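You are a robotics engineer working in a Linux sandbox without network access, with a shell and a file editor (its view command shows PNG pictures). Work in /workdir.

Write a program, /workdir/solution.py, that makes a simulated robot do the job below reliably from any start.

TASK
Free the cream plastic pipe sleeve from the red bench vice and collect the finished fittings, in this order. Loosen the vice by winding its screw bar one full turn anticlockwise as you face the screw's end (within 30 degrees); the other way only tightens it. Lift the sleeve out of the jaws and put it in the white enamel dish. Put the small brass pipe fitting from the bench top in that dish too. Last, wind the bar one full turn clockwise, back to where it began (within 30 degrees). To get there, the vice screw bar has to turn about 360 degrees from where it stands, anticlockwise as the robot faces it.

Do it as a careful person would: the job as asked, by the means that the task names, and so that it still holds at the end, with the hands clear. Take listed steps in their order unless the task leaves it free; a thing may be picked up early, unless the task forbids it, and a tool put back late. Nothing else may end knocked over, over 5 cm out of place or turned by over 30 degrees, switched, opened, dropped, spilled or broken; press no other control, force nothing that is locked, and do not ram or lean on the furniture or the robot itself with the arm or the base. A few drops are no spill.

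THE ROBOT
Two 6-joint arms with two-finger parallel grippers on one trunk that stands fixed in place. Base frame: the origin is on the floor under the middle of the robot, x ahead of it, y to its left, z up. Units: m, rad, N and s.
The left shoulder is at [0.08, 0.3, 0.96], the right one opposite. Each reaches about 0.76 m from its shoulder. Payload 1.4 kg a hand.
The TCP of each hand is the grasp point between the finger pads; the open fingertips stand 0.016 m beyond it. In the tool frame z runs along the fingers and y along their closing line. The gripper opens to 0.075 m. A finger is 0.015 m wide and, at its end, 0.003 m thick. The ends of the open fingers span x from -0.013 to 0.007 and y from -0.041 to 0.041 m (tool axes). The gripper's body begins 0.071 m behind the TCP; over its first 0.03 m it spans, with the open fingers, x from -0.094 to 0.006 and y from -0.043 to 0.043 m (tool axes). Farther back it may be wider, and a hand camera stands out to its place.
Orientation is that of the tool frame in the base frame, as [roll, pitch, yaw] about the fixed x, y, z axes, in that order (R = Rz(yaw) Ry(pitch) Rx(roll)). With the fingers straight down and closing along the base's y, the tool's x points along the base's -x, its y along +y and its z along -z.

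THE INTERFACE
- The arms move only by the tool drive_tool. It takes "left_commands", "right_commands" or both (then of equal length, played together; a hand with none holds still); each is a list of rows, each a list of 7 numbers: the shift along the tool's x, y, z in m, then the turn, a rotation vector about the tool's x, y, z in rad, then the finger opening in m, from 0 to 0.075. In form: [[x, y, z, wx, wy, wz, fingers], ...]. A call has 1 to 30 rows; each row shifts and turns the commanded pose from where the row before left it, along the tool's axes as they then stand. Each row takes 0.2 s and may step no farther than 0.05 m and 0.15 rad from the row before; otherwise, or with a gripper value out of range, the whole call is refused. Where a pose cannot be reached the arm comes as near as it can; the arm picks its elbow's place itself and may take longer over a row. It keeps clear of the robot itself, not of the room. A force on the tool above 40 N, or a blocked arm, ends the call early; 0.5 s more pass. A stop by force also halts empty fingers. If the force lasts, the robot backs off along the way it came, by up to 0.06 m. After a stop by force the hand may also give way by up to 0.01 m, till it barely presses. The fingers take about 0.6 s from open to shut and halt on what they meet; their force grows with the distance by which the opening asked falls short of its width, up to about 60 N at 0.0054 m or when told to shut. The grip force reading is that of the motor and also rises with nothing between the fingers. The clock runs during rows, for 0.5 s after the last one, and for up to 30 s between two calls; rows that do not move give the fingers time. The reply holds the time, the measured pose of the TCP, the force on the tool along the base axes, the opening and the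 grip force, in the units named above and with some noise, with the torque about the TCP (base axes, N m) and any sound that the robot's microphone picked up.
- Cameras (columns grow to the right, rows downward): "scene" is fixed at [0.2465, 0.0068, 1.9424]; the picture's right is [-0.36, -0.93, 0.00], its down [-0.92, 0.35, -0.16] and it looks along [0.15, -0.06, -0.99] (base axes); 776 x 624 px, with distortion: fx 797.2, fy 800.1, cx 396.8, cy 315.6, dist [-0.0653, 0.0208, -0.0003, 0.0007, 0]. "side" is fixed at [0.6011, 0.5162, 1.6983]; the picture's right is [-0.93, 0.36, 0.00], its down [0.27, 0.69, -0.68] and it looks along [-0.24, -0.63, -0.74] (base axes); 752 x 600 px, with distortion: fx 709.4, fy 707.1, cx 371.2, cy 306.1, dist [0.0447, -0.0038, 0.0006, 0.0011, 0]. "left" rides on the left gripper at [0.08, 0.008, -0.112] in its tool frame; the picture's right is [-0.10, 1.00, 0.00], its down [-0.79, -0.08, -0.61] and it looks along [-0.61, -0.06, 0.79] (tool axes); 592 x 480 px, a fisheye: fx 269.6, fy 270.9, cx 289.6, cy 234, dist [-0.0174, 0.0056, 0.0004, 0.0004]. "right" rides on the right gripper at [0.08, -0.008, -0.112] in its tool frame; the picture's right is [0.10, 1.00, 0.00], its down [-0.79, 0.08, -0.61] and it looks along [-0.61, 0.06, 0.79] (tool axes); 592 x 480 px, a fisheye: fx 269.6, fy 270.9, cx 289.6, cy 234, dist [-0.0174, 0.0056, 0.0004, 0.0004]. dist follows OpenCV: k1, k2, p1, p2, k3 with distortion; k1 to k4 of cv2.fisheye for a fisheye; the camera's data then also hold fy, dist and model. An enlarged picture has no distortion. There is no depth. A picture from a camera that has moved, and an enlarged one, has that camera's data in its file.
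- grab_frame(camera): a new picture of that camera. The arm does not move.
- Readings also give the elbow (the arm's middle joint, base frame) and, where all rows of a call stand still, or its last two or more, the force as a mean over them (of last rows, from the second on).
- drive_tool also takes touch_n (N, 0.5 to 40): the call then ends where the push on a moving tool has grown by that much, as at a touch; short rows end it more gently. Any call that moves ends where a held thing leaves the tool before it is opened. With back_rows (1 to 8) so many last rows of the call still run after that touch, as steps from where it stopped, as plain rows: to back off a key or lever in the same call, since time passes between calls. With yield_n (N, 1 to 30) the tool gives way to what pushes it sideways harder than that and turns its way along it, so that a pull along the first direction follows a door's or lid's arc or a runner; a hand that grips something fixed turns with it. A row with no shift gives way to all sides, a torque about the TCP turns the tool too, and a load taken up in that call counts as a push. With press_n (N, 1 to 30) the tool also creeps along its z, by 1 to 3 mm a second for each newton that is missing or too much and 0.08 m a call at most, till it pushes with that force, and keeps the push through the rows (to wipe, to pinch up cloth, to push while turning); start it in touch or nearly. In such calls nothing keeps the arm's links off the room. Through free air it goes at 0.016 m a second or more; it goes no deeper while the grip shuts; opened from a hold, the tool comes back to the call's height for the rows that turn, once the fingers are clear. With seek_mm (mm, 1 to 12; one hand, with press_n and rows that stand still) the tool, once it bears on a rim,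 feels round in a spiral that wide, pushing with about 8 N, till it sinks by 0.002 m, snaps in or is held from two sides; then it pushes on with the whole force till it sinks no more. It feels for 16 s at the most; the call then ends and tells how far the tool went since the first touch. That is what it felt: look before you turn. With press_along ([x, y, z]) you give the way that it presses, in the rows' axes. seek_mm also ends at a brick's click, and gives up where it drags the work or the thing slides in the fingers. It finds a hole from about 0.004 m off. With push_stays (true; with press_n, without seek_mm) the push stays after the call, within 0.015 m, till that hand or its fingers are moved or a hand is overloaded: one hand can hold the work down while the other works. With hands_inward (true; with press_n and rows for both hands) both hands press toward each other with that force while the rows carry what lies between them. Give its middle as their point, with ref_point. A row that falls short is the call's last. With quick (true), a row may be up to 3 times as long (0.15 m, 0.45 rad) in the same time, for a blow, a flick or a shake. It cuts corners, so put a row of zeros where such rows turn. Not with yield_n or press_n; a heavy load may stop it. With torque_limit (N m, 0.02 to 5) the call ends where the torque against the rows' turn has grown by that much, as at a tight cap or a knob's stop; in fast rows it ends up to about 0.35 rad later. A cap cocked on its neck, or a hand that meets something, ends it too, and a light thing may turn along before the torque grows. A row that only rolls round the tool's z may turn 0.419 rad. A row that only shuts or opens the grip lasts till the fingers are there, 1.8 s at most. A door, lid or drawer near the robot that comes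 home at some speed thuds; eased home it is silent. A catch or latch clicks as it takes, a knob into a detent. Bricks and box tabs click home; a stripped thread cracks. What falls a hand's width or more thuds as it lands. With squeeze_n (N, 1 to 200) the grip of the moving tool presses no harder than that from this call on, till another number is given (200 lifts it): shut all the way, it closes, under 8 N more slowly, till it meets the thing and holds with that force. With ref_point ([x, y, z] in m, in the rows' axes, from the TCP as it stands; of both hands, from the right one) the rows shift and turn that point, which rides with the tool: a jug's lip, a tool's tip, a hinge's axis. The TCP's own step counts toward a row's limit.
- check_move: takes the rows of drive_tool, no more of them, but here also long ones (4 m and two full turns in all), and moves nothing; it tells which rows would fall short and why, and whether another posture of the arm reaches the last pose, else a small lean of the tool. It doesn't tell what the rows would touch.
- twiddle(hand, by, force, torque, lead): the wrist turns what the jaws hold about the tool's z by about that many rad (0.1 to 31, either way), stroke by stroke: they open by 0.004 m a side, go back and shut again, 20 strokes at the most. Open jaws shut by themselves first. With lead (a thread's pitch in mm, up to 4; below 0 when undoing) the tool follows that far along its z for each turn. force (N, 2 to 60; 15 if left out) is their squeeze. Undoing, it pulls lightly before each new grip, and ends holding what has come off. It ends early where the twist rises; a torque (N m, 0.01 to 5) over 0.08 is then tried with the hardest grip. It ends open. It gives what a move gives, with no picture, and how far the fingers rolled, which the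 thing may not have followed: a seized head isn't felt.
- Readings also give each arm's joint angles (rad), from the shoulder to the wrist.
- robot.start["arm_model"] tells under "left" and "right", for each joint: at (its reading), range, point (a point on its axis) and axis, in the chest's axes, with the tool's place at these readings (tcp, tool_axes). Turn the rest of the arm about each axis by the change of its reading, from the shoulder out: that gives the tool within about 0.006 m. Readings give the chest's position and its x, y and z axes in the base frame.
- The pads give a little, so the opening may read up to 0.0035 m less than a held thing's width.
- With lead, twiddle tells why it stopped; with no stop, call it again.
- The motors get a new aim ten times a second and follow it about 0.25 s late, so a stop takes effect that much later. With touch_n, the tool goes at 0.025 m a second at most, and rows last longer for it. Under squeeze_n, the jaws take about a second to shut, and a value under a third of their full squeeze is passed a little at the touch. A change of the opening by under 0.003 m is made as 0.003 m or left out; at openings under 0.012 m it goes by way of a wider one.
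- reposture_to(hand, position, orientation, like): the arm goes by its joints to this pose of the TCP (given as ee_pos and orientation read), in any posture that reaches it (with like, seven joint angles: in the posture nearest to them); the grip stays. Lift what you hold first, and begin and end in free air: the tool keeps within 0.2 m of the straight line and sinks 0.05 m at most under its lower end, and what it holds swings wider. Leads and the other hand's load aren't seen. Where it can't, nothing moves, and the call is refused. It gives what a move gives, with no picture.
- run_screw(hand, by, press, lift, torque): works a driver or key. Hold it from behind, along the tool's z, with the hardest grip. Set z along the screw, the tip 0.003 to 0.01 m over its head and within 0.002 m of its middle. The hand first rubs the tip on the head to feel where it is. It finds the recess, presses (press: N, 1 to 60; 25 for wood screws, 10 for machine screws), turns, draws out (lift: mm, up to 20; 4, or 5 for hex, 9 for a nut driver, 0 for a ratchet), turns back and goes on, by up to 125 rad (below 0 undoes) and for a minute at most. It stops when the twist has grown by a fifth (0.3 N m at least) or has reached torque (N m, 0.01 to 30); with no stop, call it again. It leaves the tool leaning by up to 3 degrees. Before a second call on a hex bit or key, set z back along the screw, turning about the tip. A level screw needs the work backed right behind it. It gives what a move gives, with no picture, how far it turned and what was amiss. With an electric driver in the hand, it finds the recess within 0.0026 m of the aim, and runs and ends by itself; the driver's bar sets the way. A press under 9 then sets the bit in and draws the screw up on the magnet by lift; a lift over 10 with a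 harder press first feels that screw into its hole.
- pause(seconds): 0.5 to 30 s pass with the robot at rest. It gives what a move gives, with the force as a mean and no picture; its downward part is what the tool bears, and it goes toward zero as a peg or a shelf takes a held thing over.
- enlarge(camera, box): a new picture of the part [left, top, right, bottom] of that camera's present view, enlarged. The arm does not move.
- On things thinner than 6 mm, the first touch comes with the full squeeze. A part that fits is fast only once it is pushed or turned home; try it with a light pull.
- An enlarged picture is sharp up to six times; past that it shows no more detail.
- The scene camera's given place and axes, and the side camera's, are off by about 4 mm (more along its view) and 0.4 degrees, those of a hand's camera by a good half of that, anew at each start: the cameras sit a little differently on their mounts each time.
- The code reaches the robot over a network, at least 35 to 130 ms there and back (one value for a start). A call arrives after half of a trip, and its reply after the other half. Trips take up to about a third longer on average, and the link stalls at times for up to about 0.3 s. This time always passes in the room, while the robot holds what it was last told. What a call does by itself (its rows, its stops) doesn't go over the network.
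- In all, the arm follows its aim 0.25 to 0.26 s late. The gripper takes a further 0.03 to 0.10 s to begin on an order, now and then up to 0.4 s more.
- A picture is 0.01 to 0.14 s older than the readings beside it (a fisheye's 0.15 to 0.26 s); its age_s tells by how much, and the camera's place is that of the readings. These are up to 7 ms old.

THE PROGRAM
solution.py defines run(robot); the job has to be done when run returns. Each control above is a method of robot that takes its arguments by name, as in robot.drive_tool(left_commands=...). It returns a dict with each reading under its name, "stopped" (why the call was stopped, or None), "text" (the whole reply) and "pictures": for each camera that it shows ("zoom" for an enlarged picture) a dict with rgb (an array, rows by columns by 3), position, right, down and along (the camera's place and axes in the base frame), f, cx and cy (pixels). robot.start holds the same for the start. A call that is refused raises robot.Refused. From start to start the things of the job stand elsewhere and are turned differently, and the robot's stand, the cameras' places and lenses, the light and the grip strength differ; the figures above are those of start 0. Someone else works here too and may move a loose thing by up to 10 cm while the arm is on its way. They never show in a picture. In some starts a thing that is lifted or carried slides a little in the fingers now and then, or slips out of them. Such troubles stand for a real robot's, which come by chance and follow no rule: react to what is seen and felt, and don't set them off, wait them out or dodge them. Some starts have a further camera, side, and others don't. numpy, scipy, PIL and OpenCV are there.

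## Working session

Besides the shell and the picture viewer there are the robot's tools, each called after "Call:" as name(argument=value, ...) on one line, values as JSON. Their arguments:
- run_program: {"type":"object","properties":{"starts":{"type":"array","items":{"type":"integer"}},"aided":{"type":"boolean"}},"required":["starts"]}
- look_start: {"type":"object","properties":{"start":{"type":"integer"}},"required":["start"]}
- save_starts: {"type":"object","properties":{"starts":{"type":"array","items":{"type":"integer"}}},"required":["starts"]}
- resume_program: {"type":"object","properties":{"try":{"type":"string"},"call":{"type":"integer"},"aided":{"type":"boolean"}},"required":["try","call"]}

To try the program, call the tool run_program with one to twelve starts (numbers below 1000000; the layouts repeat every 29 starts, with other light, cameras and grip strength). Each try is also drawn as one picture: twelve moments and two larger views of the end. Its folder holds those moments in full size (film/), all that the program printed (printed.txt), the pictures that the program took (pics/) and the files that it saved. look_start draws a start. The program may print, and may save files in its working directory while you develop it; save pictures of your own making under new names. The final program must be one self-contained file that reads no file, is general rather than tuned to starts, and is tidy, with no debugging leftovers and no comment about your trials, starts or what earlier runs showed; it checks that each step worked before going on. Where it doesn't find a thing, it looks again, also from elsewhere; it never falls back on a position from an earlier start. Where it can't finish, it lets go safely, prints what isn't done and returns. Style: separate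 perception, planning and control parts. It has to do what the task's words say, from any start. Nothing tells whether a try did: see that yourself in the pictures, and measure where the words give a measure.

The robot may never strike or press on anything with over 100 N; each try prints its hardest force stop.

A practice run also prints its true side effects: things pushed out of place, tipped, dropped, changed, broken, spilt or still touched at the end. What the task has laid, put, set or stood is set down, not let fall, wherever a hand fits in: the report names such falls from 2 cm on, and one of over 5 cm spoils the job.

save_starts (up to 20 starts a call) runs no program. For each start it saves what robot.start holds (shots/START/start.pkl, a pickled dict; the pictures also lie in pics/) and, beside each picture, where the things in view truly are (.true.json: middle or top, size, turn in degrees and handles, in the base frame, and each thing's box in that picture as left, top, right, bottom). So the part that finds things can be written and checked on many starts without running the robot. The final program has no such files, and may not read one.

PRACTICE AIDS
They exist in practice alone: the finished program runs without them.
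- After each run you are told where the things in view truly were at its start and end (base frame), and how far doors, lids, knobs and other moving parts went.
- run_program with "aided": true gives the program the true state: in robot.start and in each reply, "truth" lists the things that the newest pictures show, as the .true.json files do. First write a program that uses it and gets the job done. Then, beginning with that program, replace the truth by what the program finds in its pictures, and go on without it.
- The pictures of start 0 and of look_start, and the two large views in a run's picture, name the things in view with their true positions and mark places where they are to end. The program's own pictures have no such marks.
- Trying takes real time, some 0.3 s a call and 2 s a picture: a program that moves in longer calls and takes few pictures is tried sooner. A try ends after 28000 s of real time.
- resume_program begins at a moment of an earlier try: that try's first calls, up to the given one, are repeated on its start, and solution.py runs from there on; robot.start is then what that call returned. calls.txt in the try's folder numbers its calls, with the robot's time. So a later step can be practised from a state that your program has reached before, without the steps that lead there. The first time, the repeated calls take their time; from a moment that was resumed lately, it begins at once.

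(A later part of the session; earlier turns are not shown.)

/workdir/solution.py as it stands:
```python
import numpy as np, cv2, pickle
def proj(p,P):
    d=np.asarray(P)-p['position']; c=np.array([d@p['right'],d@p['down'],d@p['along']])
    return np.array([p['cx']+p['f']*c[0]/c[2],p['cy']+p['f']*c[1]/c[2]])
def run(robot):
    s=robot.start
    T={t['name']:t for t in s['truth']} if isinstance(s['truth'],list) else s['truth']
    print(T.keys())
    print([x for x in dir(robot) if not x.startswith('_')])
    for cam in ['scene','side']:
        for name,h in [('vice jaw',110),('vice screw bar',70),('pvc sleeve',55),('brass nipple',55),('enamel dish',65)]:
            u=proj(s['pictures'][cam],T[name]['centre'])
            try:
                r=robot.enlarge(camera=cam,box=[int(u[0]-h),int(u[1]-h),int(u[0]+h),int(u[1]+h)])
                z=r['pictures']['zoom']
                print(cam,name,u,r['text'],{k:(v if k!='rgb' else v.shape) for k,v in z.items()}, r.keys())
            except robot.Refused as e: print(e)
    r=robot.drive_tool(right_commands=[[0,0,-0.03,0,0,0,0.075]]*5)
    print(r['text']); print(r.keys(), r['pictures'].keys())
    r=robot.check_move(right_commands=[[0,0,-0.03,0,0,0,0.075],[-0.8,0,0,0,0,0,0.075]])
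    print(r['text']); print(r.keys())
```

Call:
save_starts(starts=[60,61,62,63,64,65,66,67,68,69,70,71,72,73,74,75,76,77,78,79])

```text
shots/60: start.pkl, pics/000_scene.true.json, pics/000_right.true.json, pics/000_left.true.json, pics/000_side.true.json
shots/61: start.pkl, pics/000_scene.true.json, pics/000_right.true.json, pics/000_left.true.json, pics/000_side.true.json
shots/62: start.pkl, pics/000_scene.true.json, pics/000_right.true.json, pics/000_left.true.json, pics/000_side.true.json
shots/63: start.pkl, pics/000_scene.true.json, pics/000_right.true.json, pics/000_left.true.json, pics/000_side.true.json
shots/64: start.pkl, pics/000_scene.true.json, pics/000_right.true.json, pics/000_left.true.json, pics/000_side.true.json
shots/65: start.pkl, pics/000_scene.true.json, pics/000_right.true.json, pics/000_left.true.json, pics/000_side.true.json
shots/66: start.pkl, pics/000_scene.true.json, pics/000_right.true.json, pics/000_left.true.json, pics/000_side.true.json
shots/67: start.pkl, pics/000_scene.true.json, pics/000_right.true.json, pics/000_left.true.json, pics/000_side.true.json
shots/68: start.pkl, pics/000_scene.true.json, pics/000_right.true.json, pics/000_left.true.json, pics/000_side.true.json
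shots/69: start.pkl, pics/000_scene.true.json, pics/000_right.true.json, pics/000_left.true.json, pics/000_side.true.json
shots/70: start.pkl, pics/000_scene.true.json, pics/000_right.true.json, pics/000_left.true.json, pics/000_side.true.json
shots/71: start.pkl, pics/000_scene.true.json, pics/000_right.true.json, pics/000_left.true.json, pics/000_side.true.json
shots/72: start.pkl, pics/000_scene.true.json, pics/000_right.true.json, pics/000_left.true.json, pics/000_side.true.json
shots/73: start.pkl, pics/000_scene.true.json, pics/000_right.true.json, pics/000_left.true.json, pics/000_side.true.json
shots/74: start.pkl, pics/000_scene.true.json, pics/000_right.true.json, pics/000_left.true.json, pics/000_side.true.json
shots/75: start.pkl, pics/000_scene.true.json, pics/000_right.true.json, pics/000_left.true.json, pics/000_side.true.json
shots/76: start.pkl, pics/000_scene.true.json, pics/000_right.true.json, pics/000_left.true.json, pics/000_side.true.json
shots/77: start.pkl, pics/000_scene.true.json, pics/000_right.true.json, pics/000_left.true.json, pics/000_side.true.json
shots/78: start.pkl, pics/000_scene.true.json, pics/000_right.true.json, pics/000_left.true.json, pics/000_side.true.json
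shots/79: start.pkl, pics/000_scene.true.json, pics/000_right.true.json, pics/000_left.true.json, pics/000_side.true.json
```

Call:
save_starts(starts=[80,81,82,83,84,85,86,87,88,89,90,91,92,93,94,95,96,97,98,99])

```text
shots/80: start.pkl, pics/000_scene.true.json, pics/000_right.true.json, pics/000_left.true.json, pics/000_side.true.json
shots/81: start.pkl, pics/000_scene.true.json, pics/000_right.true.json, pics/000_left.true.json, pics/000_side.true.json
shots/82: start.pkl, pics/000_scene.true.json, pics/000_right.true.json, pics/000_left.true.json, pics/000_side.true.json
shots/83: start.pkl, pics/000_scene.true.json, pics/000_right.true.json, pics/000_left.true.json, pics/000_side.true.json
shots/84: start.pkl, pics/000_scene.true.json, pics/000_right.true.json, pics/000_left.true.json, pics/000_side.true.json
shots/85: start.pkl, pics/000_scene.true.json, pics/000_right.true.json, pics/000_left.true.json, pics/000_side.true.json
shots/86: start.pkl, pics/000_scene.true.json, pics/000_right.true.json, pics/000_left.true.json, pics/000_side.true.json
shots/87: start.pkl, pics/000_scene.true.json, pics/000_right.true.json, pics/000_left.true.json, pics/000_side.true.json
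shots/88: start.pkl, pics/000_scene.true.json, pics/000_right.true.json, pics/000_left.true.json, pics/000_side.true.json
shots/89: start.pkl, pics/000_scene.true.json, pics/000_right.true.json, pics/000_left.true.json, pics/000_side.true.json
shots/90: start.pkl, pics/000_scene.true.json, pics/000_right.true.json, pics/000_left.true.json, pics/000_side.true.json
shots/91: start.pkl, pics/000_scene.true.json, pics/000_right.true.json, pics/000_left.true.json, pics/000_side.true.json
shots/92: start.pkl, pics/000_scene.true.json, pics/000_right.true.json, pics/000_left.true.json, pics/000_side.true.json
shots/93: start.pkl, pics/000_scene.true.json, pics/000_right.true.json, pics/000_left.true.json, pics/000_side.true.json
shots/94: start.pkl, pics/000_scene.true.json, pics/000_right.true.json, pics/000_left.true.json, pics/000_side.true.json
shots/95: start.pkl, pics/000_scene.true.json, pics/000_right.true.json, pics/000_left.true.json, pics/000_side.true.json
shots/96: start.pkl, pics/000_scene.true.json, pics/000_right.true.json, pics/000_left.true.json, pics/000_side.true.json
shots/97: start.pkl, pics/000_scene.true.json, pics/000_right.true.json, pics/000_left.true.json, pics/000_side.true.json
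shots/98: start.pkl, pics/000_scene.true.json, pics/000_right.true.json, pics/000_left.true.json, pics/000_side.true.json
shots/99: start.pkl, pics/000_scene.true.json, pics/000_right.true.json, pics/000_left.true.json, pics/000_side.true.json
```

```bash
cd /workdir; cat > dev/data.py <<'E'
import json,pickle,numpy as np,os
def load(s):
    T={};L=[]
    for c in ['scene','side','left','right']:
        try: t=json.load(open(f'/workdir/shots/{s}/pics/000_{c}.true.json'))
        except: continue
        for x in t['things']:
            T.setdefault(x['name'],x)
            if not any(y['centre']==x['centre'] for y in L): L.append(x)
    T['all']=L
    return pickle.load(open(f'/workdir/shots/{s}/start.pkl','rb')),T
def vice(T):
    b=np.array(T['vice screw bar']['centre']); 
    d=np.array(T['pliers drawer']['centre'])-b if 'pliers drawer' in T else None
    s=np.array(T['pvc sleeve']['centre'])-b
    y=np.arctan2(s[1],s[0])
    return b,y,d
ALL=sorted(int(x) for x in os.listdir('/workdir/shots'))
E
cat > dev/st.py <<'E'
from data import *
import cv2
np.set_printoptions(precision=3,suppress=True,linewidth=150)
im=np.full((800,1600,3),255,np.uint8)
def P(p): return (int(450-p[1]*550),int(750-p[0]*750*550/750))
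def Q(p): return (int(1450-p[1]*750),int(700-p[0]*750))
rows=[]
for s in ALL:
    st,T=load(s); b,y,d=vice(T)
    R=np.array([[np.cos(y),np.sin(y),0],[-np.sin(y),np.cos(y),0],[0,0,1]])
    rows.append([s,*b,np.degrees(y),*(R@d if d is not None else [np.nan]*3),*(R@(np.array(T['pvc sleeve']['centre'])-b)),T['pvc sleeve']['tilt'],T['enamel dish']['foot_top_z'][0]-b[2],'side' in st['pictures']])
    cv2.circle(im,P(b),3,(0,0,255),-1); cv2.line(im,P(b),P(T['pvc sleeve']['centre']),(0,0,255))
    for n,c in (('enamel dish',(255,0,0)),('brass nipple',(0,160,200))):
        cv2.circle(im,P(T[n]['centre']),3,c,-1); cv2.circle(im,Q(R@(np.array(T[n]['centre'])-b)),4,c,-1)
    for h in ('left','right'): cv2.circle(im,P(st[h+'_ee_pos']),3,(0,0,0),-1);cv2.circle(im,Q(R@(np.array(st[h+'_ee_pos'])-b)),3,(0,0,0) if st[h+'_ee_pos'][2]<.95 else (255,0,255),-1)
    for x in T['all']:
        if 'bulb' in x['name'] and 'size' in x: cv2.circle(im,Q(R@(np.array(x['centre'])-b)),3,(150,150,150),-1)
        if 'coupling' in x['name']: cv2.circle(im,Q(R@(np.array(x['centre'])-b)),3,(0,150,0),-1)
    n=np.array(T['brass nipple']['centre']);dd=np.array(T['enamel dish']['centre'])
    bl=[np.array(x['centre']) for x in T['all'] if 'light bulb' in x['name']]
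    if s<29: print(s,'nip',(R@(n-b))[:2],'dish',(R@(dd-b))[:2],'nb %.3f db %.3f'%(min(np.linalg.norm((x-n)[:2]) for x in bl),min(np.linalg.norm((x-dd)[:2]) for x in bl)))
for y in (.3,-.3): cv2.circle(im,P([.06,y]),6,(0,0,0),2); cv2.circle(im,P([.06,y]),int(.7*550),(0,0,0),1)
cv2.circle(im,Q([0,0]),6,(0,0,255),2)
rows=np.array(rows,float); print(np.nanmin(rows,0),np.nanmax(rows,0),np.nanmean(rows,0),sep='\n')
cv2.imwrite('/workdir/v/a.png',im)
print(set(x['name'] for s in ALL for x in load(s)[1]['all']))
print(set(load(s)[0]['pictures']['scene']['rgb'].shape+load(s)[0]['pictures']['left']['rgb'].shape for s in ALL))
E
cd dev; python3 st.py
```

```text
0 nip [0.174 0.335] dish [0.164 0.181] nb 0.077 db 0.159
1 nip [0.137 0.469] dish [0.16  0.142] nb 0.227 db 0.262Traceback (most recent call last):
  File "/workdir/dev/st.py", line 21, in <module>
    if s<29: print(s,'nip',(R@(n-b))[:2],'dish',(R@(dd-b))[:2],'nb %.3f db %.3f'%(min(np.linalg.norm((x-n)[:2]) for x in bl),min(np.linalg.norm((x-dd)[:2]) for x in bl)))
                                                                                  ~~~^^^^^^^^^^^^^^^^^^^^^^^^^^^^^^^^^^^^^^^
ValueError: min() iterable argument is empty
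```

View /workdir/v/a.png

```text
The path /workdir/v/a.png does not exist. Please provide a valid path.
```

```bash
cd /workdir/dev; sed -i "s/if 'light bulb' in x\['name'\]\]/if 'light bulb' in x['name']]+[np.zeros(3)+9]/" st.py; python3 st.py
```

```text
0 nip [0.174 0.335] dish [0.164 0.181] nb 0.077 db 0.159
1 nip [0.137 0.469] dish [0.16  0.142] nb 0.227 db 0.262
2 nip [0.118 0.44 ] dish [0.148 0.272] nb 12.082 db 12.196
3 nip [0.121 0.516] dish [0.31  0.068] nb 0.189 db 0.215
4 nip [0.254 0.581] dish [0.222 0.171] nb 0.116 db 0.241
5 nip [0.15  0.364] dish [0.255 0.145] nb 0.098 db 0.142
6 nip [0.192 0.41 ] dish [0.173 0.149] nb 0.104 db 0.241
7 nip [0.325 0.286] dish [0.191 0.162] nb 0.090 db 0.253
8 nip [0.329 0.358] dish [0.338 0.093] nb 0.076 db 0.218
9 nip [0.152 0.57 ] dish [0.239 0.239] nb 0.169 db 0.180
10 nip [0.202 0.428] dish [0.228 0.167] nb 12.169 db 12.362
11 nip [0.21  0.452] dish [0.295 0.198] nb 0.175 db 0.187
12 nip [0.182 0.384] dish [0.194 0.203] nb 0.151 db 0.241
13 nip [0.196 0.478] dish [0.193 0.201] nb 0.103 db 0.217
14 nip [0.278 0.241] dish [0.366 0.003] nb 0.161 db 0.282
15 nip [0.281 0.363] dish [0.424 0.055] nb 0.121 db 0.227
16 nip [0.168 0.447] dish [0.163 0.137] nb 0.181 db 0.254
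17 nip [0.221 0.516] dish [0.225 0.15 ] nb 0.227 db 0.249
18 nip [0.158 0.522] dish [0.162 0.196] nb 0.175 db 0.195
19 nip [0.303 0.418] dish [0.174 0.136] nb 0.088 db 0.306
20 nip [0.271 0.551] dish [0.245 0.203] nb 0.073 db 0.212
21 nip [0.129 0.449] dish [0.201 0.181] nb 0.236 db 0.241
22 nip [0.18  0.467] dish [0.297 0.167] nb 0.132 db 0.204
23 nip [0.217 0.543] dish [0.19  0.279] nb 0.135 db 0.163
24 nip [0.194 0.411] dish [0.211 0.154] nb 12.111 db 12.306
25 nip [0.135 0.488] dish [0.283 0.148] nb 0.166 db 0.224
26 nip [0.158 0.606] dish [0.158 0.25 ] nb 0.209 db 0.212
27 nip [0.145 0.428] dish [0.179 0.165] nb 0.206 db 0.236
28 nip [0.196 0.456] dish [0.18  0.243] nb 0.102 db 0.229
[ 0.     0.354 -0.32   0.936 -6.271  0.305  0.547 -0.194  0.091 -0.     0.09  53.    -0.047  1.   ]
[99.     0.66   0.274  0.955 50.274  0.314  0.553 -0.193  0.093  0.     0.091 53.    -0.046  1.   ]
[49.5    0.408 -0.129  0.946  8.259  0.309  0.55  -0.194  0.092 -0.     0.09  53.    -0.046  1.   ]
{'blown light bulb', 'pipe coupling', 'compressor relief valve', 'enamel dish', 'vice jaw', 'brass nipple', 'vice screw bar', 'compressor switch', 'light bulb', 'water pump pliers', 'tape measure', 'pliers', 'pvc sleeve', 'pipe welder switch', 'cross screwdriver', 'pliers drawer'}
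{(624, 776, 3, 480, 592, 3)}
```

View /workdir/v/a.png

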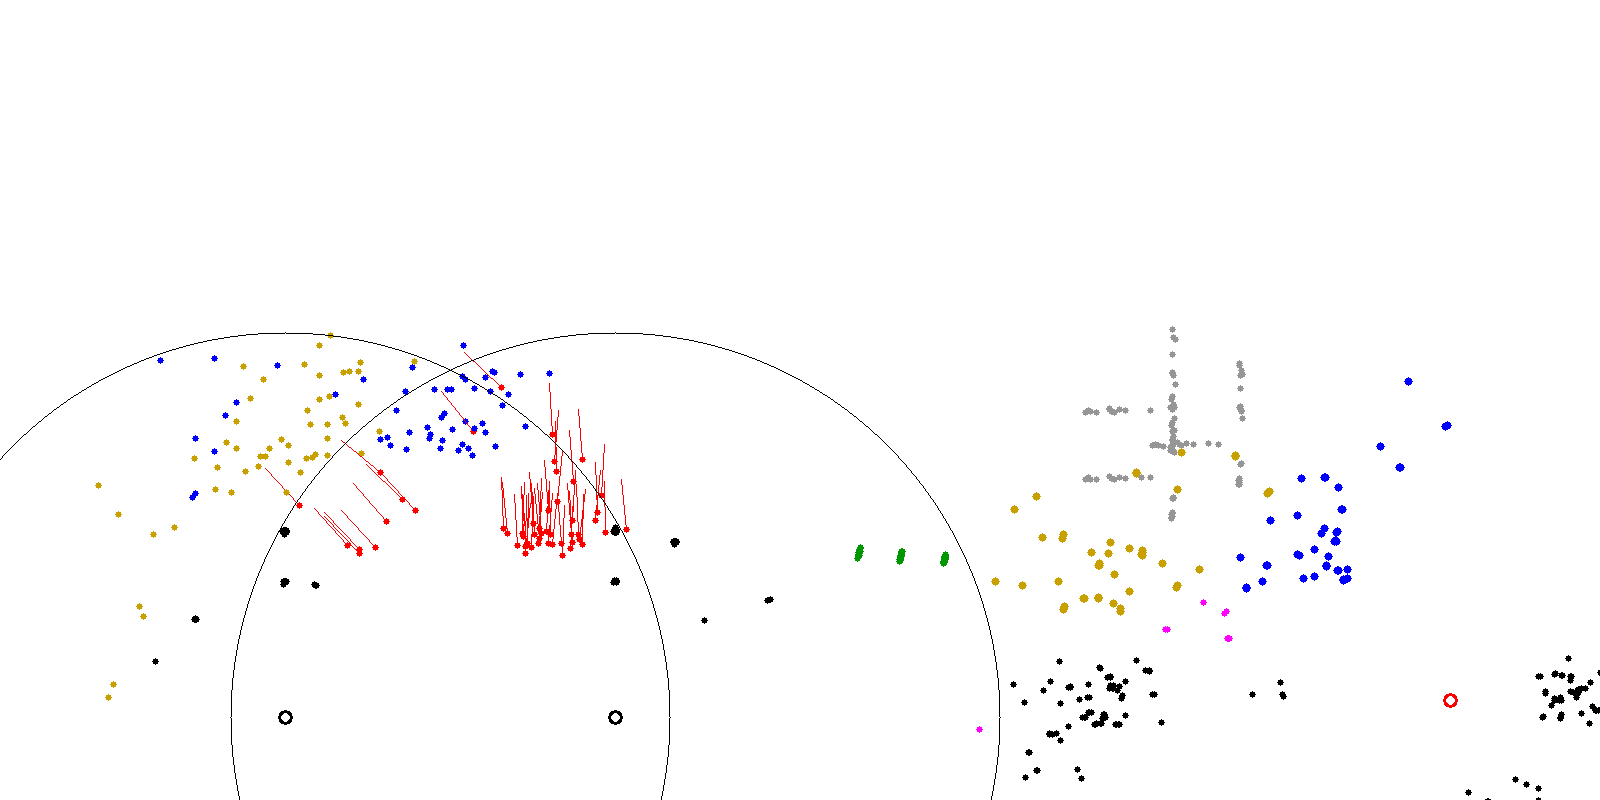

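```bash
cd /workdir/dev; cat > kin2.py <<'E'
import numpy as np
from scipy.spatial.transform import Rotation as Rot
def wrap(a): return (a+np.pi)%(2*np.pi)-np.pi
def turn(axis,a): return Rot.from_rotvec(np.multiply.outer(a,np.asarray(axis,float))).as_matrix()
X,Y,Z=np.eye(3)
def attitude(yaw,tilt,roll=0.):
    return turn(Z,yaw)@turn(Y,-tilt)@np.diag([-1.,1,-1])@turn(Z,roll)
class Kin:
    def __init__(s,start,hand):
        m=start['arm_model'][hand]; s.used=[i for i,a in enumerate(m['axis']) if np.linalg.norm(a)>.5]
        c=np.array(start['chest position'])
        ax=np.array(m['axis'])[s.used]; s.ax=ax/np.linalg.norm(ax,axis=1)[:,None]
        s.pt=np.array(m['point'])[s.used]+c; s.at=np.array(m['at'])[s.used]; s.rng=np.array(m['range'])[s.used]
        s.tcp=np.array(m['tcp'])+c; s.R=Rot.from_matrix(np.array(m['tool_axes']).T).as_matrix()
        p,R,A,P=(v[0] for v in s.fk(np.array([[0,0,0,0,np.pi/2,0]])))
        s.base=P[0]; s.sh=P[1]-P[0]; s.l1=np.linalg.norm(P[2]-P[1]); f=P[3]-P[2]; s.l2=np.linalg.norm(f); s.a2=np.arctan2(f[0],f[2])
        W=np.array([P[5][0],P[5][1],P[4][2]]); s.l3=W[2]-P[3][2]; s.off=p-W; s.sg=np.sign([A[0][2],A[4][0],A[5][2]])
    def fk(s,q):
        n=len(q);R=np.tile(np.eye(3),(n,1,1));t=np.zeros((n,3));A=[];P=[]
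        for i in range(6):
            Ri=turn(s.ax[i],q[:,i]-s.at[i])
            A.append(R@s.ax[i]);P.append(R@s.pt[i]+t)
            R=R@Ri; t=P[-1]-R@s.pt[i]
        return R@s.tcp+t,R@s.R,np.stack(A,1),np.stack(P,1)
    def ik(s,p,R):
        p=np.atleast_2d(p); R=np.broadcast_to(R,(len(p),3,3))
        W=p-R@s.off-s.base; yaw=np.arctan2(W[:,1],W[:,0]); L=turn(Z,-yaw)@R; z=L[:,:,2]
        pitch=np.arctan2(z[:,0],z[:,2]); pitch=np.where(pitch<-1,pitch+2*np.pi,pitch); side=-np.arcsin(np.clip(z[:,1],-1,1))
        M=turn(X,-side)@turn(Y,-pitch)@L; roll=np.arctan2(M[:,1,0],M[:,0,0])
        r=np.hypot(W[:,0],W[:,1])-s.sh[0]-s.l3*np.sin(pitch); h=W[:,2]-s.sh[2]-s.l3*np.cos(pitch); d=np.hypot(r,h)
        c=(d*d-s.l1**2-s.l2**2)/(2*s.l1*s.l2); bend=np.arccos(np.clip(c,-1,1))
        q2=np.arctan2(r,h)-np.arctan2(s.l2*np.sin(bend),s.l1+s.l2*np.cos(bend)); q3=bend-s.a2
        q=np.stack([s.sg[0]*yaw,q2,q3,pitch-q2-q3,np.pi/2+s.sg[1]*side,s.sg[2]*roll],1)
        m=np.minimum(q-s.rng[:,0],s.rng[:,1]-q).min(1)
        return q,np.minimum(m,(s.l1+s.l2-d)*20)
if __name__=='__main__':
    from data import *
    np.set_printoptions(precision=2,suppress=True,linewidth=170)
    st,T=load(0); K={h:Kin(st,h) for h in ('left','right')}
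    for h,k in K.items():
        q=np.array([[.3,.4,1.5,.5,1.2,.7],[-.5,.1,2.5,-.9,2.2,-1.7]]); p,R,_,_=k.fk(q); print(k.ik(p,R))
    k=K['right']
    for z in (.915,.97,1.03,1.1,1.15):
      o=[]
      for t in (0,10,20,30,40,50,60):
        r=np.arange(.1,.9,.005); q,m=k.ik(np.c_[r+.06,r*0-.3,r*0+z],attitude(0,np.radians(t))); ok=r[m>.05]
        o.append('%d:%.2f-%.2f(%d)'%(t,ok.min(),ok.max(),round((ok.max()-ok.min())/.005+1-len(ok))) if len(ok) else '-')
      print(z,*o)
    for s in ALL[:60]:
        st,T=load(s); b,y,d=vice(T); V=turn(Z,y); a=np.linspace(0,2*np.pi,24)
        C=np.vstack([np.c_[a*0+dx,.06*np.cos(a),.06*np.sin(a)] for dx in (0,-.045)])@V.T+b
        o=[]
        for h in K:
            o.append(np.array([K[h].ik(C,attitude(y,np.radians(t)))[1].min() for t in (90,80,70,60)]))
        print(s,b[:2],round(np.degrees(y)),*o)
E
python3 kin2.py
```

```text
(array([[ 0.3,  0.4,  1.5,  0.5,  1.2,  0.7],
       [-0.5,  0.1,  2.5, -0.9,  2.2, -1.7]]), array([1.04, 0.36]))
(array([[ 0.3,  0.4,  1.5,  0.5,  1.2,  0.7],
       [-0.5,  0.1,  2.5, -0.9,  2.2, -1.7]]), array([1.04, 0.36]))
0.915 0:0.10-0.44(0) 10:0.10-0.49(0) 20:0.10-0.54(0) 30:0.10-0.58(0) 40:0.10-0.63(0) 50:0.14-0.67(0) 60:0.18-0.71(0)
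0.97 0:0.10-0.38(0) 10:0.10-0.46(0) 20:0.10-0.51(0) 30:0.10-0.56(0) 40:0.10-0.60(0) 50:0.10-0.65(0) 60:0.15-0.69(0)
1.03 - 10:0.14-0.38(0) 20:0.10-0.47(0) 30:0.10-0.52(0) 40:0.10-0.57(0) 50:0.10-0.62(0) 60:0.13-0.67(0)
1.1 - - 20:0.24-0.33(0) 30:0.15-0.46(0) 40:0.10-0.51(0) 50:0.10-0.57(0) 60:0.13-0.62(0)
1.15 - - - 30:0.27-0.33(0) 40:0.15-0.46(0) 50:0.10-0.52(0) 60:0.13-0.58(0)
0 [ 0.37 -0.19] -6 [ 0.25  0.31  0.22 -0.35] [-0.78 -0.09  0.06  0.22]
1 [ 0.38 -0.16] -5 [0.25 0.31 0.44 0.11] [-0.64 -0.04  0.11  0.26]
2 [ 0.53 -0.19] -5 [-0.04 -0.36 -0.88 -1.49] [-0.07  0.38  0.53  0.68]
3 [ 0.37 -0.24] -1 [-0.12 -0.61 -1.22 -1.72] [-1.9  -0.19 -0.03  0.14]
4 [ 0.35 -0.2 ] -3 [ 0.16  0.24 -0.24 -0.76] [-2.55 -0.2  -0.04  0.13]
5 [0.37 0.19] 41 [-1.08 -0.34  0.1   0.21] [0.18 0.54 0.9  1.1 ]
6 [ 0.38 -0.2 ] 4 [ 0.07 -0.49 -1.   -1.37] [-1.3  -0.17 -0.02  0.14]
7 [ 0.39 -0.13] 2 [0.17 0.25 0.39 0.12] [-0.58  0.    0.14  0.29]
8 [0.41 0.12] 41 [-1.15 -0.36 -0.03  0.08] [0.07 0.44 0.8  0.96]
9 [ 0.39 -0.15] 3 [ 0.14  0.23  0.09 -0.42] [-0.63 -0.04  0.1   0.26]
10 [ 0.38 -0.24] -6 [ 0.25 -0.13 -0.7  -1.26] [-1.14 -0.15  0.    0.17]
11 [ 0.37 -0.14] 4 [ 0.09  0.19  0.22 -0.21] [-0.62 -0.05  0.1   0.26]
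12 [ 0.4  -0.17] -4 [ 0.26  0.33  0.28 -0.28] [-0.69 -0.04  0.1   0.25]
13 [ 0.39 -0.1 ] 5 [0.14 0.23 0.38 0.38] [-0.45  0.07  0.2   0.36]
14 [0.37 0.14] 43 [-1.08 -0.6  -0.2  -0.03] [0.02 0.4  0.73 0.89]
15 [0.46 0.09] 46 [-1.52 -0.88 -0.5  -0.37] [0.04 0.4  0.76 0.97]
16 [ 0.39 -0.17] 5 [ 0.11  0.2  -0.32 -0.78] [-0.78 -0.07  0.06  0.22]
17 [ 0.37 -0.12] 4 [0.11 0.2  0.36 0.18] [-0.57 -0.02  0.13  0.28]
18 [ 0.4  -0.28] 2 [-1.23 -1.76 -2.35 -2.81] [-1.15 -0.15 -0.01  0.16]
19 [ 0.43 -0.18] 5 [ 0.17 -0.16 -0.76 -1.29] [-0.42  0.07  0.2   0.36]
20 [ 0.4  -0.16] -2 [ 0.25  0.32  0.29 -0.29] [-0.45  0.02  0.16  0.32]
21 [ 0.38 -0.16] 6 [ 0.08  0.15 -0.4  -0.8 ] [-0.65 -0.07  0.08  0.25]
22 [ 0.4  -0.32] 5 [-2.15 -2.94 -3.41 -3.74] [-1.07 -0.14  0.    0.16]
23 [ 0.37 -0.15] -1 [0.18 0.25 0.4  0.09] [-0.66 -0.05  0.1   0.25]
24 [ 0.45 -0.2 ] -6 [ 0.38  0.2  -0.34 -0.93] [-0.36  0.12  0.25  0.41]
25 [ 0.37 -0.14] -1 [0.18 0.26 0.4  0.32] [-0.6  -0.02  0.12  0.28]
26 [ 0.41 -0.15] 4 [ 0.17  0.25  0.03 -0.5 ] [-0.53  0.03  0.16  0.31]
27 [ 0.4 -0.1] 2 [0.21 0.28 0.42 0.58] [-0.32  0.14  0.28  0.43]
28 [ 0.46 -0.28] -4 [-1.13 -1.46 -1.99 -2.54] [-0.45  0.1   0.21  0.37]
29 [ 0.37 -0.19] -6 [ 0.25  0.31  0.19 -0.38] [-0.71 -0.08  0.07  0.23]
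30 [ 0.42 -0.27] -5 [-0.58 -0.94 -1.49 -2.05] [-0.71 -0.07  0.07  0.24]
31 [ 0.38 -0.18] -4 [ 0.23  0.3   0.31 -0.24] [-0.83 -0.1   0.05  0.21]
32 [0.36 0.17] 44 [-1.08 -0.56 -0.14  0.03] [0.11 0.48 0.84 1.  ]
33 [ 0.35 -0.2 ] -3 [ 0.16  0.24 -0.29 -0.82] [-1.96 -0.17 -0.01  0.16]
34 [ 0.39 -0.13] -3 [0.26 0.33 0.45 0.48] [-0.47  0.06  0.19  0.34]
35 [ 0.53 -0.24] 4 [-1.53 -1.88 -2.41 -2.96] [-0.16  0.28  0.48  0.63]
36 [ 0.39 -0.23] 2 [-0.23 -0.73 -1.31 -1.79] [-1.19 -0.16 -0.02  0.14]
37 [0.41 0.12] 41 [-1.14 -0.34 -0.02  0.09] [0.06 0.43 0.8  0.95]
38 [ 0.39 -0.15] 3 [ 0.14  0.23  0.07 -0.44] [-0.6  -0.03  0.11  0.27]
39 [ 0.38 -0.24] -6 [ 0.25 -0.14 -0.71 -1.28] [-1.09 -0.15  0.01  0.17]
40 [ 0.37 -0.14] 4 [ 0.09  0.19  0.21 -0.21] [-0.61 -0.05  0.1   0.26]
41 [ 0.4  -0.17] -4 [ 0.26  0.33  0.19 -0.39] [-0.52 -0.01  0.13  0.29]
42 [ 0.39 -0.1 ] 5 [0.14 0.23 0.38 0.38] [-0.45  0.07  0.2   0.36]
43 [0.44 0.27] 43 [-0.15  0.22  0.38  0.55] [ 0.49  0.8   0.26 -0.43]
44 [0.46 0.09] 46 [-1.54 -0.9  -0.56 -0.42] [0.08 0.44 0.8  0.98]
45 [ 0.39 -0.17] 5 [ 0.11  0.2  -0.32 -0.77] [-0.79 -0.07  0.06  0.22]
46 [ 0.43 -0.27] 3 [-1.24 -1.71 -2.29 -2.79] [-0.62 -0.02  0.11  0.27]
47 [ 0.39 -0.18] 2 [ 0.15  0.23 -0.35 -0.86] [-0.8  -0.09  0.05  0.21]
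48 [ 0.49 -0.23] 5 [-0.93 -1.29 -1.83 -2.35] [-0.38  0.12  0.32  0.47]
49 [ 0.4  -0.16] -2 [ 0.25  0.32  0.28 -0.3 ] [-0.44  0.02  0.17  0.32]
50 [ 0.38 -0.16] 6 [ 0.08  0.19 -0.3  -0.69] [-0.86 -0.09  0.04  0.2 ]
51 [0.5  0.13] 50 [-1.55 -0.69 -0.4  -0.35] [0.26 0.59 0.94 1.09]
52 [ 0.37 -0.15] -1 [0.18 0.25 0.4  0.1 ] [-0.69 -0.06  0.09  0.24]
53 [ 0.36 -0.14] -5 [0.22 0.29 0.42 0.58] [-0.62 -0.01  0.13  0.28]
54 [ 0.37 -0.14] -1 [0.18 0.26 0.4  0.35] [-0.64 -0.03  0.11  0.27]
55 [ 0.41 -0.15] 4 [ 0.17  0.25  0.01 -0.52] [-0.49  0.03  0.17  0.32]
56 [ 0.51 -0.19] 2 [-0.34 -0.67 -1.2  -1.77] [-0.2   0.26  0.43  0.58]
57 [ 0.37 -0.22] -4 [ 0.19  0.09 -0.49 -1.02] [-1.9  -0.2  -0.04  0.12]
58 [ 0.37 -0.19] -6 [ 0.25  0.31  0.23 -0.34] [-0.81 -0.1   0.05  0.21]
59 [ 0.38 -0.16] -5 [0.25 0.31 0.44 0.15] [-0.7  -0.05  0.09  0.25]
```

```bash
cd /workdir/dev; cat > d.py <<'E'
from data import *
np.set_printoptions(precision=2,suppress=True,linewidth=170)
seen=set();R=[]
for s in ALL:
    st,T=load(s); o=[]
    for n in ('pvc sleeve','enamel dish','brass nipple'):
        c=np.array(T[n]['centre'])[:2]; o+= [np.linalg.norm(c-[.06,y]) for y in (.3,-.3)]
    o=np.array(o); a=min(max(o[0]+.05,o[2]),max(o[1]+.05,o[3])); b=min(max(o[4],o[2]),max(o[5],o[3]))
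    R.append([a,b,min(o[2:4]),min(o[4:]),min(o[:2])])
    key=tuple(np.round(o,2))
    if key in seen: continue
    seen.add(key)
    if max(a,b)>.66 or min(o[4:])>.61: print(s,o[:2],o[2:4],o[4:],'%.2f %.2f'%(a,b))
print(np.percentile(R,[25,50,75,90,95,100],axis=0))
E
python3 d.py
cat > ctl0.py <<'E'
import cv2
class Hand:
    def __init__(s,robot,name):
        s.robot=robot; s.name=name; s.kin=Kin(robot.start,name); s.read(robot.start); s.cp,s.cR=s.p.copy(),s.R.copy(); s.g=0.075
    def read(s,r):
        s.r=r; n=s.name; s.p=np.array(r[n+'_ee_pos']); s.R=Rot.from_euler('xyz',r[n+'_orientation']).as_matrix(); s.f=np.array(r[n+'_ft_force']); s.w=r[n+'_width']; s.q=np.array(r[n+'_joint angles'])[s.kin.used]
    def follow(s,poses,**kw):
        rows=[]
        for p,R in poses:
            rows.append([*map(float,s.cR.T@(p-s.cp)),*map(float,Rot.from_matrix(s.cR.T@R).as_rotvec()),s.g]); s.cp,s.cR=p,R
        for i in range(0,len(rows),30):
            r=s.robot.drive_tool(**{s.name+'_commands':rows[i:i+30]},**kw); s.read(r)
            print('%.1f'%r['clock'],s.name,'cmd',s.cp.round(4),'err mm',((s.p-s.cp)*1000).round(1),'deg',np.degrees(Rot.from_matrix(s.R@s.cR.T).as_rotvec()).round(1),'f',s.f,s.w,r['stopped'],[l for l in r['text'].split('\n') if not l.startswith(('left_','right_','chest','clock')) and 'allow a turn' not in l])
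            if r['stopped']: break
        return r
    def line(s,p,R=None,step=.02,**kw):
        R=s.cR if R is None else R; p=np.array(p,float); w=Rot.from_matrix(s.cR.T@R).as_rotvec()
        n=max(1,int(np.ceil(max(np.linalg.norm(p-s.cp)/step,np.linalg.norm(w)/.1))))
        return s.follow([(s.cp+(p-s.cp)*k/n,s.cR@Rot.from_rotvec(w*k/n).as_matrix()) for k in range(1,n+1)],**kw)
    def joint(s,p,R):
        q0=s.kin.ik(s.cp,s.cR)[0][0]; q1,m=s.kin.ik(np.array(p,float),R); print('margin',m)
        n=int(np.abs(q1[0]-q0).sum()/.07)+2
        P,Rs,_,_=s.kin.fk(np.linspace(q0,q1[0],n+1)[1:]); return s.follow(list(zip(P,Rs)))
    def grip(s,g,**kw):
        s.g=g; return s.follow([(s.cp,s.cR)],**kw)
def proj(p,P):
    d=np.asarray(P)-p['position']; c=np.array([d@p['right'],d@p['down'],d@p['along']])
    return np.array([p['cx']+p['f']*c[0]/c[2],p['cy']+p['f']*c[1]/c[2]])
def zoom(robot,cam,P,half):
    p=robot.start['pictures'][cam]; u=proj(p,P); h=half*p['f']/((P-p['position'])@p['along'])
    H,W=p['rgb'].shape[:2]
    return robot.enlarge(camera=cam,box=[max(0,int(u[0]-h)),max(0,int(u[1]-h)),min(W,int(u[0]+h)),min(H,int(u[1]+h))])
def truth(r): return {t['name']:t for t in r['truth']}
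E
cat > e1.py <<'E'
def run(robot):
    T=truth(robot.start); b=np.array(T['vice screw bar']['centre']); sl=np.array(T['pvc sleeve']['centre']); y=np.arctan2(*(sl-b)[1::-1]); V=turn(Z,y)
    h=Hand(robot,'right')
    h.line(h.cp+[-.08,0,.05]); h.line(h.cp); h.line(h.cp); h.line(h.cp+[0,0,.002]);h.line(h.cp+[0,0,.002]);h.line(h.cp+[0,0,.002]);h.line(h.cp+[0,0,.002])
    l=Hand(robot,'left')
    l.line(l.cp+[-.1,0,.05])
    P=np.array([.27,-.07,1.2])
    l.joint(P,attitude(-1.2,np.pi/2,0)); zoom(robot,'scene',P-l.cR[:,2]*.1,.15); zoom(robot,'side',P-l.cR[:,2]*.1,.15)
    l.grip(0.03); zoom(robot,'scene',P-l.cR[:,2]*.1,.15)
    l.grip(0.0); zoom(robot,'scene',P-l.cR[:,2]*.1,.15); robot.grab_frame(camera='left')
    l.joint(P,attitude(-1.2,np.pi/2,np.pi/2)); zoom(robot,'scene',P-l.cR[:,2]*.1,.15); zoom(robot,'side',P-l.cR[:,2]*.1,.15); zoom(robot,'scene',P-l.cR[:,2]*.03,.06)
    l.joint([.3,.3,1.0],attitude(0,.3))
    h.grip(0)
    R=attitude(y,np.radians(60))
    def at(a,dx,r=.058): return b+V@[dx,-r*np.cos(a),r*np.sin(a)]-R[:,2]*.016
    h.joint(at(np.radians(150),-.05),R)
    h.line(at(np.radians(150),.009))
    for a0 in range(150,510,45):
        h.follow([(at(np.radians(a),.009-.006*(a-150)/360),R) for a in np.arange(a0+5,a0+46,5)])
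        r=zoom(robot,'side',b+[.04,0,.03],.13); T=truth(r); print(a0+45-180,T['vice screw bar']['now']-2160,T['pvc sleeve'])
    h.follow([(at(np.radians(a),.003),R) for a in np.arange(515,536,5)])
    h.line(h.cp-V[:,0]*.04)
    r=zoom(robot,'side',b+[.04,0,.03],.13); T=truth(r); print(T['vice screw bar'],T['pvc sleeve'])
    zoom(robot,'scene',b+[.04,0,.03],.13);robot.grab_frame(camera='right')
E
sed '/^if __name__/,$d' kin2.py > k.py; cat k.py ctl0.py e1.py > ../solution.py
```

```text
2 [0.75 0.57] [0.68 0.73] [0.62 0.82] 0.73 0.68
3 [0.68 0.41] [0.79 0.64] [0.45 0.72] 0.64 0.72
7 [0.6  0.45] [0.58 0.61] [0.66 0.79] 0.61 0.66
9 [0.62 0.45] [0.59 0.69] [0.47 0.85] 0.67 0.59
10 [0.68 0.42] [0.69 0.6 ] [0.58 0.74] 0.60 0.69
15 [0.48 0.64] [0.66 0.98] [0.41 0.9 ] 0.66 0.66
19 [0.66 0.48] [0.63 0.6 ] [0.64 0.85] 0.60 0.64
20 [0.64 0.45] [0.65 0.68] [0.64 0.93] 0.68 0.65
22 [0.75 0.43] [0.76 0.65] [0.5  0.66] 0.65 0.66
24 [0.7  0.49] [0.72 0.66] [0.63 0.8 ] 0.66 0.72
25 [0.6  0.43] [0.67 0.67] [0.46 0.79] 0.67 0.67
28 [0.76 0.5 ] [0.69 0.65] [0.64 0.78] 0.65 0.69
30 [0.73 0.45] [0.69 0.55] [0.54 0.72] 0.55 0.69
34 [0.61 0.46] [0.67 0.67] [0.51 0.73] 0.67 0.67
35 [0.77 0.56] [0.73 0.67] [0.64 0.79] 0.67 0.73
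36 [0.68 0.43] [0.63 0.57] [0.69 0.74] 0.57 0.69
43 [0.45 0.78] [0.69 1.05] [0.54 1.03] 0.69 0.69
46 [0.73 0.46] [0.71 0.62] [0.56 0.79] 0.62 0.71
48 [0.73 0.53] [0.7  0.63] [0.7  0.87] 0.63 0.70
56 [0.73 0.55] [0.7  0.68] [0.58 0.79] 0.68 0.70
65 [0.74 0.72] [0.63 0.76] [0.62 0.89] 0.77 0.63
80 [0.67 0.43] [0.7  0.67] [0.47 0.73] 0.67 0.70
82 [0.66 0.67] [0.59 0.78] [0.42 0.81] 0.71 0.59
90 [0.6  0.44] [0.73 0.66] [0.45 0.81] 0.66 0.73
93 [0.77 0.62] [0.75 0.73] [0.68 0.86] 0.73 0.75
[[0.58 0.57 0.56 0.47 0.42]
 [0.63 0.62 0.58 0.5  0.44]
 [0.66 0.66 0.63 0.58 0.47]
 [0.67 0.7  0.66 0.64 0.5 ]
 [0.69 0.72 0.67 0.64 0.56]
 [0.77 0.75 0.73 0.7  0.72]]
```

Call:
run_program(starts=[0], aided=true)

```text
start 0: the program ran to its end; ended at 83 s after 51 calls; force stops 0; side effects: none; picture: runs/007_start0/film.png
truly, at the start (base frame, m): vice screw bar middle [0.374, -0.187, 0.947], turned to 2160.0 degrees (shut 0.0, open 200.0); pvc sleeve middle [0.466, -0.196, 1.037], turned -5.0 degrees; enamel dish middle [0.555, -0.023, 0.919], turned -96.0 degrees; brass nipple middle [0.58, 0.129, 0.914], turned -20.0 degrees; vice jaw middle [0.449, -0.194, 0.971], slid to 0.036 (shut 0.0, open 0.08); compressor switch middle [0.545, -0.529, 0.712], turned to -0.0 degrees (shut 0.0, open 44.0); pipe coupling middle [0.624, 0.466, 0.919], turned -5.0 degrees; light bulb middle [0.651, 0.159, 0.954], turned -5.0 degrees; compressor relief valve middle [0.539, -0.589, 0.703], slid to -0.0 (shut 0.0, open 0.003); pipe coupling middle [0.632, 0.524, 0.919], turned -5.0 degrees; water pump pliers middle [0.726, 0.332, 0.747], turned -5.0 degrees; pliers drawer middle [0.733, 0.332, 0.753], slid to 0.0 (shut 0.0, open 0.3); pipe coupling middle [0.642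, 0.579, 0.919], turned -5.0 degrees; blown light bulb middle [0.688, 0.065, 0.954], turned -5.0 degrees; light bulb middle [0.741, 0.151, 0.954], turned -5.0 degrees; pipe welder switch middle [0.745, 0.562, 0.951], turned to -0.0 degrees (shut 0.0, open 44.0)
truly, at the end (base frame, m): vice screw bar middle [0.371, -0.187, 0.947], turned to 2345.5 degrees (shut 0.0, open 200.0); pvc sleeve middle [0.465, -0.196, 1.035], turned -5.0 degrees; enamel dish middle [0.555, -0.023, 0.919], turned -96.0 degrees; brass nipple middle [0.58, 0.129, 0.914], turned -20.0 degrees; vice jaw middle [0.446, -0.194, 0.971], slid to 0.0391 (shut 0.0, open 0.08); pipe coupling middle [0.624, 0.466, 0.919], turned -5.0 degrees; light bulb middle [0.651, 0.159, 0.954], turned -5.0 degrees; blown light bulb middle [0.688, 0.065, 0.954], turned -5.0 degrees; pipe coupling middle [0.632, 0.524, 0.919], turned -5.0 degrees; pipe coupling middle [0.642, 0.579, 0.919], turned -5.0 degrees
truly, parts that move: vice screw bar turns from 0 (shut) to 200 (open) degrees: 2160 at the start, 2160 to 2345.5 on the way, 2345.5 at the end; vice jaw slides from 0 (shut) to 80 (open) mm: 36 at the start, 36 to 39.1 on the way, 39.1 at the end; compressor switch turns from 0 (shut) to 44 (open) degrees: -0 at the start, -0 to -0 on the way, -0 at the end; compressor relief valve slides from 0 (shut) to 3 (open) mm: -0 at the start, -0 to -0 on the way, -0 at the end; pliers drawer slides from 0 (shut) to 300 (open) mm: 0 at the start, 0 to 0 on the way, 0 at the end; pipe welder switch turns from 0 (shut) to 44 (open) degrees: -0 at the start, -0 to -0 on the way, -0 at the end
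 deg [ 3.9 -2.6  1. ] f [0.3 2.7 2.4] 0.0 None []
60 41.90000000000009 {'name': 'pvc sleeve', 'centre': [0.465, -0.196, 1.037], 'size': [0.04, 0.035, 0.045], 'yaw': -5.0, 'tilt': 51, 'foot_top_z': [1.007, 1.066]}
68.5 right cmd [ 0.3655 -0.2012  0.899 ] err mm [ 4.2 43.7 11.2] deg [ 6.7 -1.5  7.8] f [ 1.5 13.9 -0.9] 0.0 None []
105 60.69999999999982 {'name': 'pvc sleeve', 'centre': [0.465, -0.196, 1.036], 'size': [0.04, 0.035, 0.045], 'yaw': -5.0, 'tilt': 51, 'foot_top_z': [1.007, 1.066]}
70.9 right cmd [ 0.3613 -0.2362  0.926 ] err mm [-9.9 49.1 -4. ] deg [ 7.5  2.1 11.3] f [-5.9  7.7 -2.4] 0.0 None []
150 58.30000000000018 {'name': 'pvc sleeve', 'centre': [0.465, -0.196, 1.036], 'size': [0.04, 0.035, 0.045], 'yaw': -5.0, 'tilt': 51, 'foot_top_z': [1.007, 1.066]}
73.3 right cmd [ 0.36   -0.2419  0.97  ] err mm [-0.2  0.4 -3.9] deg [0.2 0.2 0.1] f [-0.2 -1.5 -2.1] 0.0 None []
195 58.30000000000018 {'name': 'pvc sleeve', 'centre': [0.465, -0.196, 1.036], 'size': [0.04, 0.035, 0.045], 'yaw': -5.0, 'tilt': 51, 'foot_top_z': [1.007, 1.066]}
75.8 right cmd [ 0.3619 -0.215   1.0052] err mm [ -6.6  -7.7 -11.3] deg [-1.9  2.  -0.6] f [-2.5 -2.5 -2.2] 0.0 None []
240 64.59999999999991 {'name': 'pvc sleeve', 'centre': [0.465, -0.196, 1.036], 'size': [0.04, 0.035, 0.045], 'yaw': -5.0, 'tilt': 50, 'foot_top_z': [1.007, 1.066]}
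78.2 right cmd [ 0.3654 -0.1711  1.011 ] err mm [ -6.4 -15.4  -9. ] deg [-3.4  1.8 -1.5] f [-2.8 -4.4 -1.1] 0.0 None []
285 96.30000000000018 {'name': 'pvc sleeve', 'centre': [0.465, -0.196, 1.036], 'size': [0.04, 0.035, 0.045], 'yaw': -5.0, 'tilt': 49, 'foot_top_z': [1.006, 1.066]}
80.6 right cmd [ 0.3681 -0.136   0.984 ] err mm [ -5.9 -14.9  -1.2] deg [-3.9  1.3 -1.1] f [-2.6 -2.3  3.8] 0.0 None []
330 151.19999999999982 {'name': 'pvc sleeve', 'centre': [0.465, -0.196, 1.036], 'size': [0.04, 0.035, 0.045], 'yaw': -5.0, 'tilt': 48, 'foot_top_z': [1.006, 1.065]}
82.2 right cmd [ 0.3688 -0.1284  0.9601] err mm [ -5.2 -12.   -1. ] deg [-3.2  1.  -0.6] f [-2.6 -1.6  2.4] 0.0 None []
83.2 right cmd [ 0.329  -0.1245  0.9601] err mm [2.5 2.3 0.6] deg [ 0.3 -0.1  0.2] f [ 1.1 -0.7 -0.1] 0.0 None []
{'name': 'vice screw bar', 'centre': [0.371, -0.187, 0.947], 'handles': [[0.369, -0.187, 0.947]], 'moves': 'turns', 'axis': [-1.0, 0.09, 0.0], 'pivot': [0.387, -0.188, 0.947], 'now': 2345.5, 'shut_open': [0.0, 200.0]} {'name': 'pvc sleeve', 'centre': [0.465, -0.196, 1.035], 'size': [0.04, 0.035, 0.045], 'yaw': -5.0, 'tilt': 47, 'foot_top_z': [1.005, 1.065]}
```

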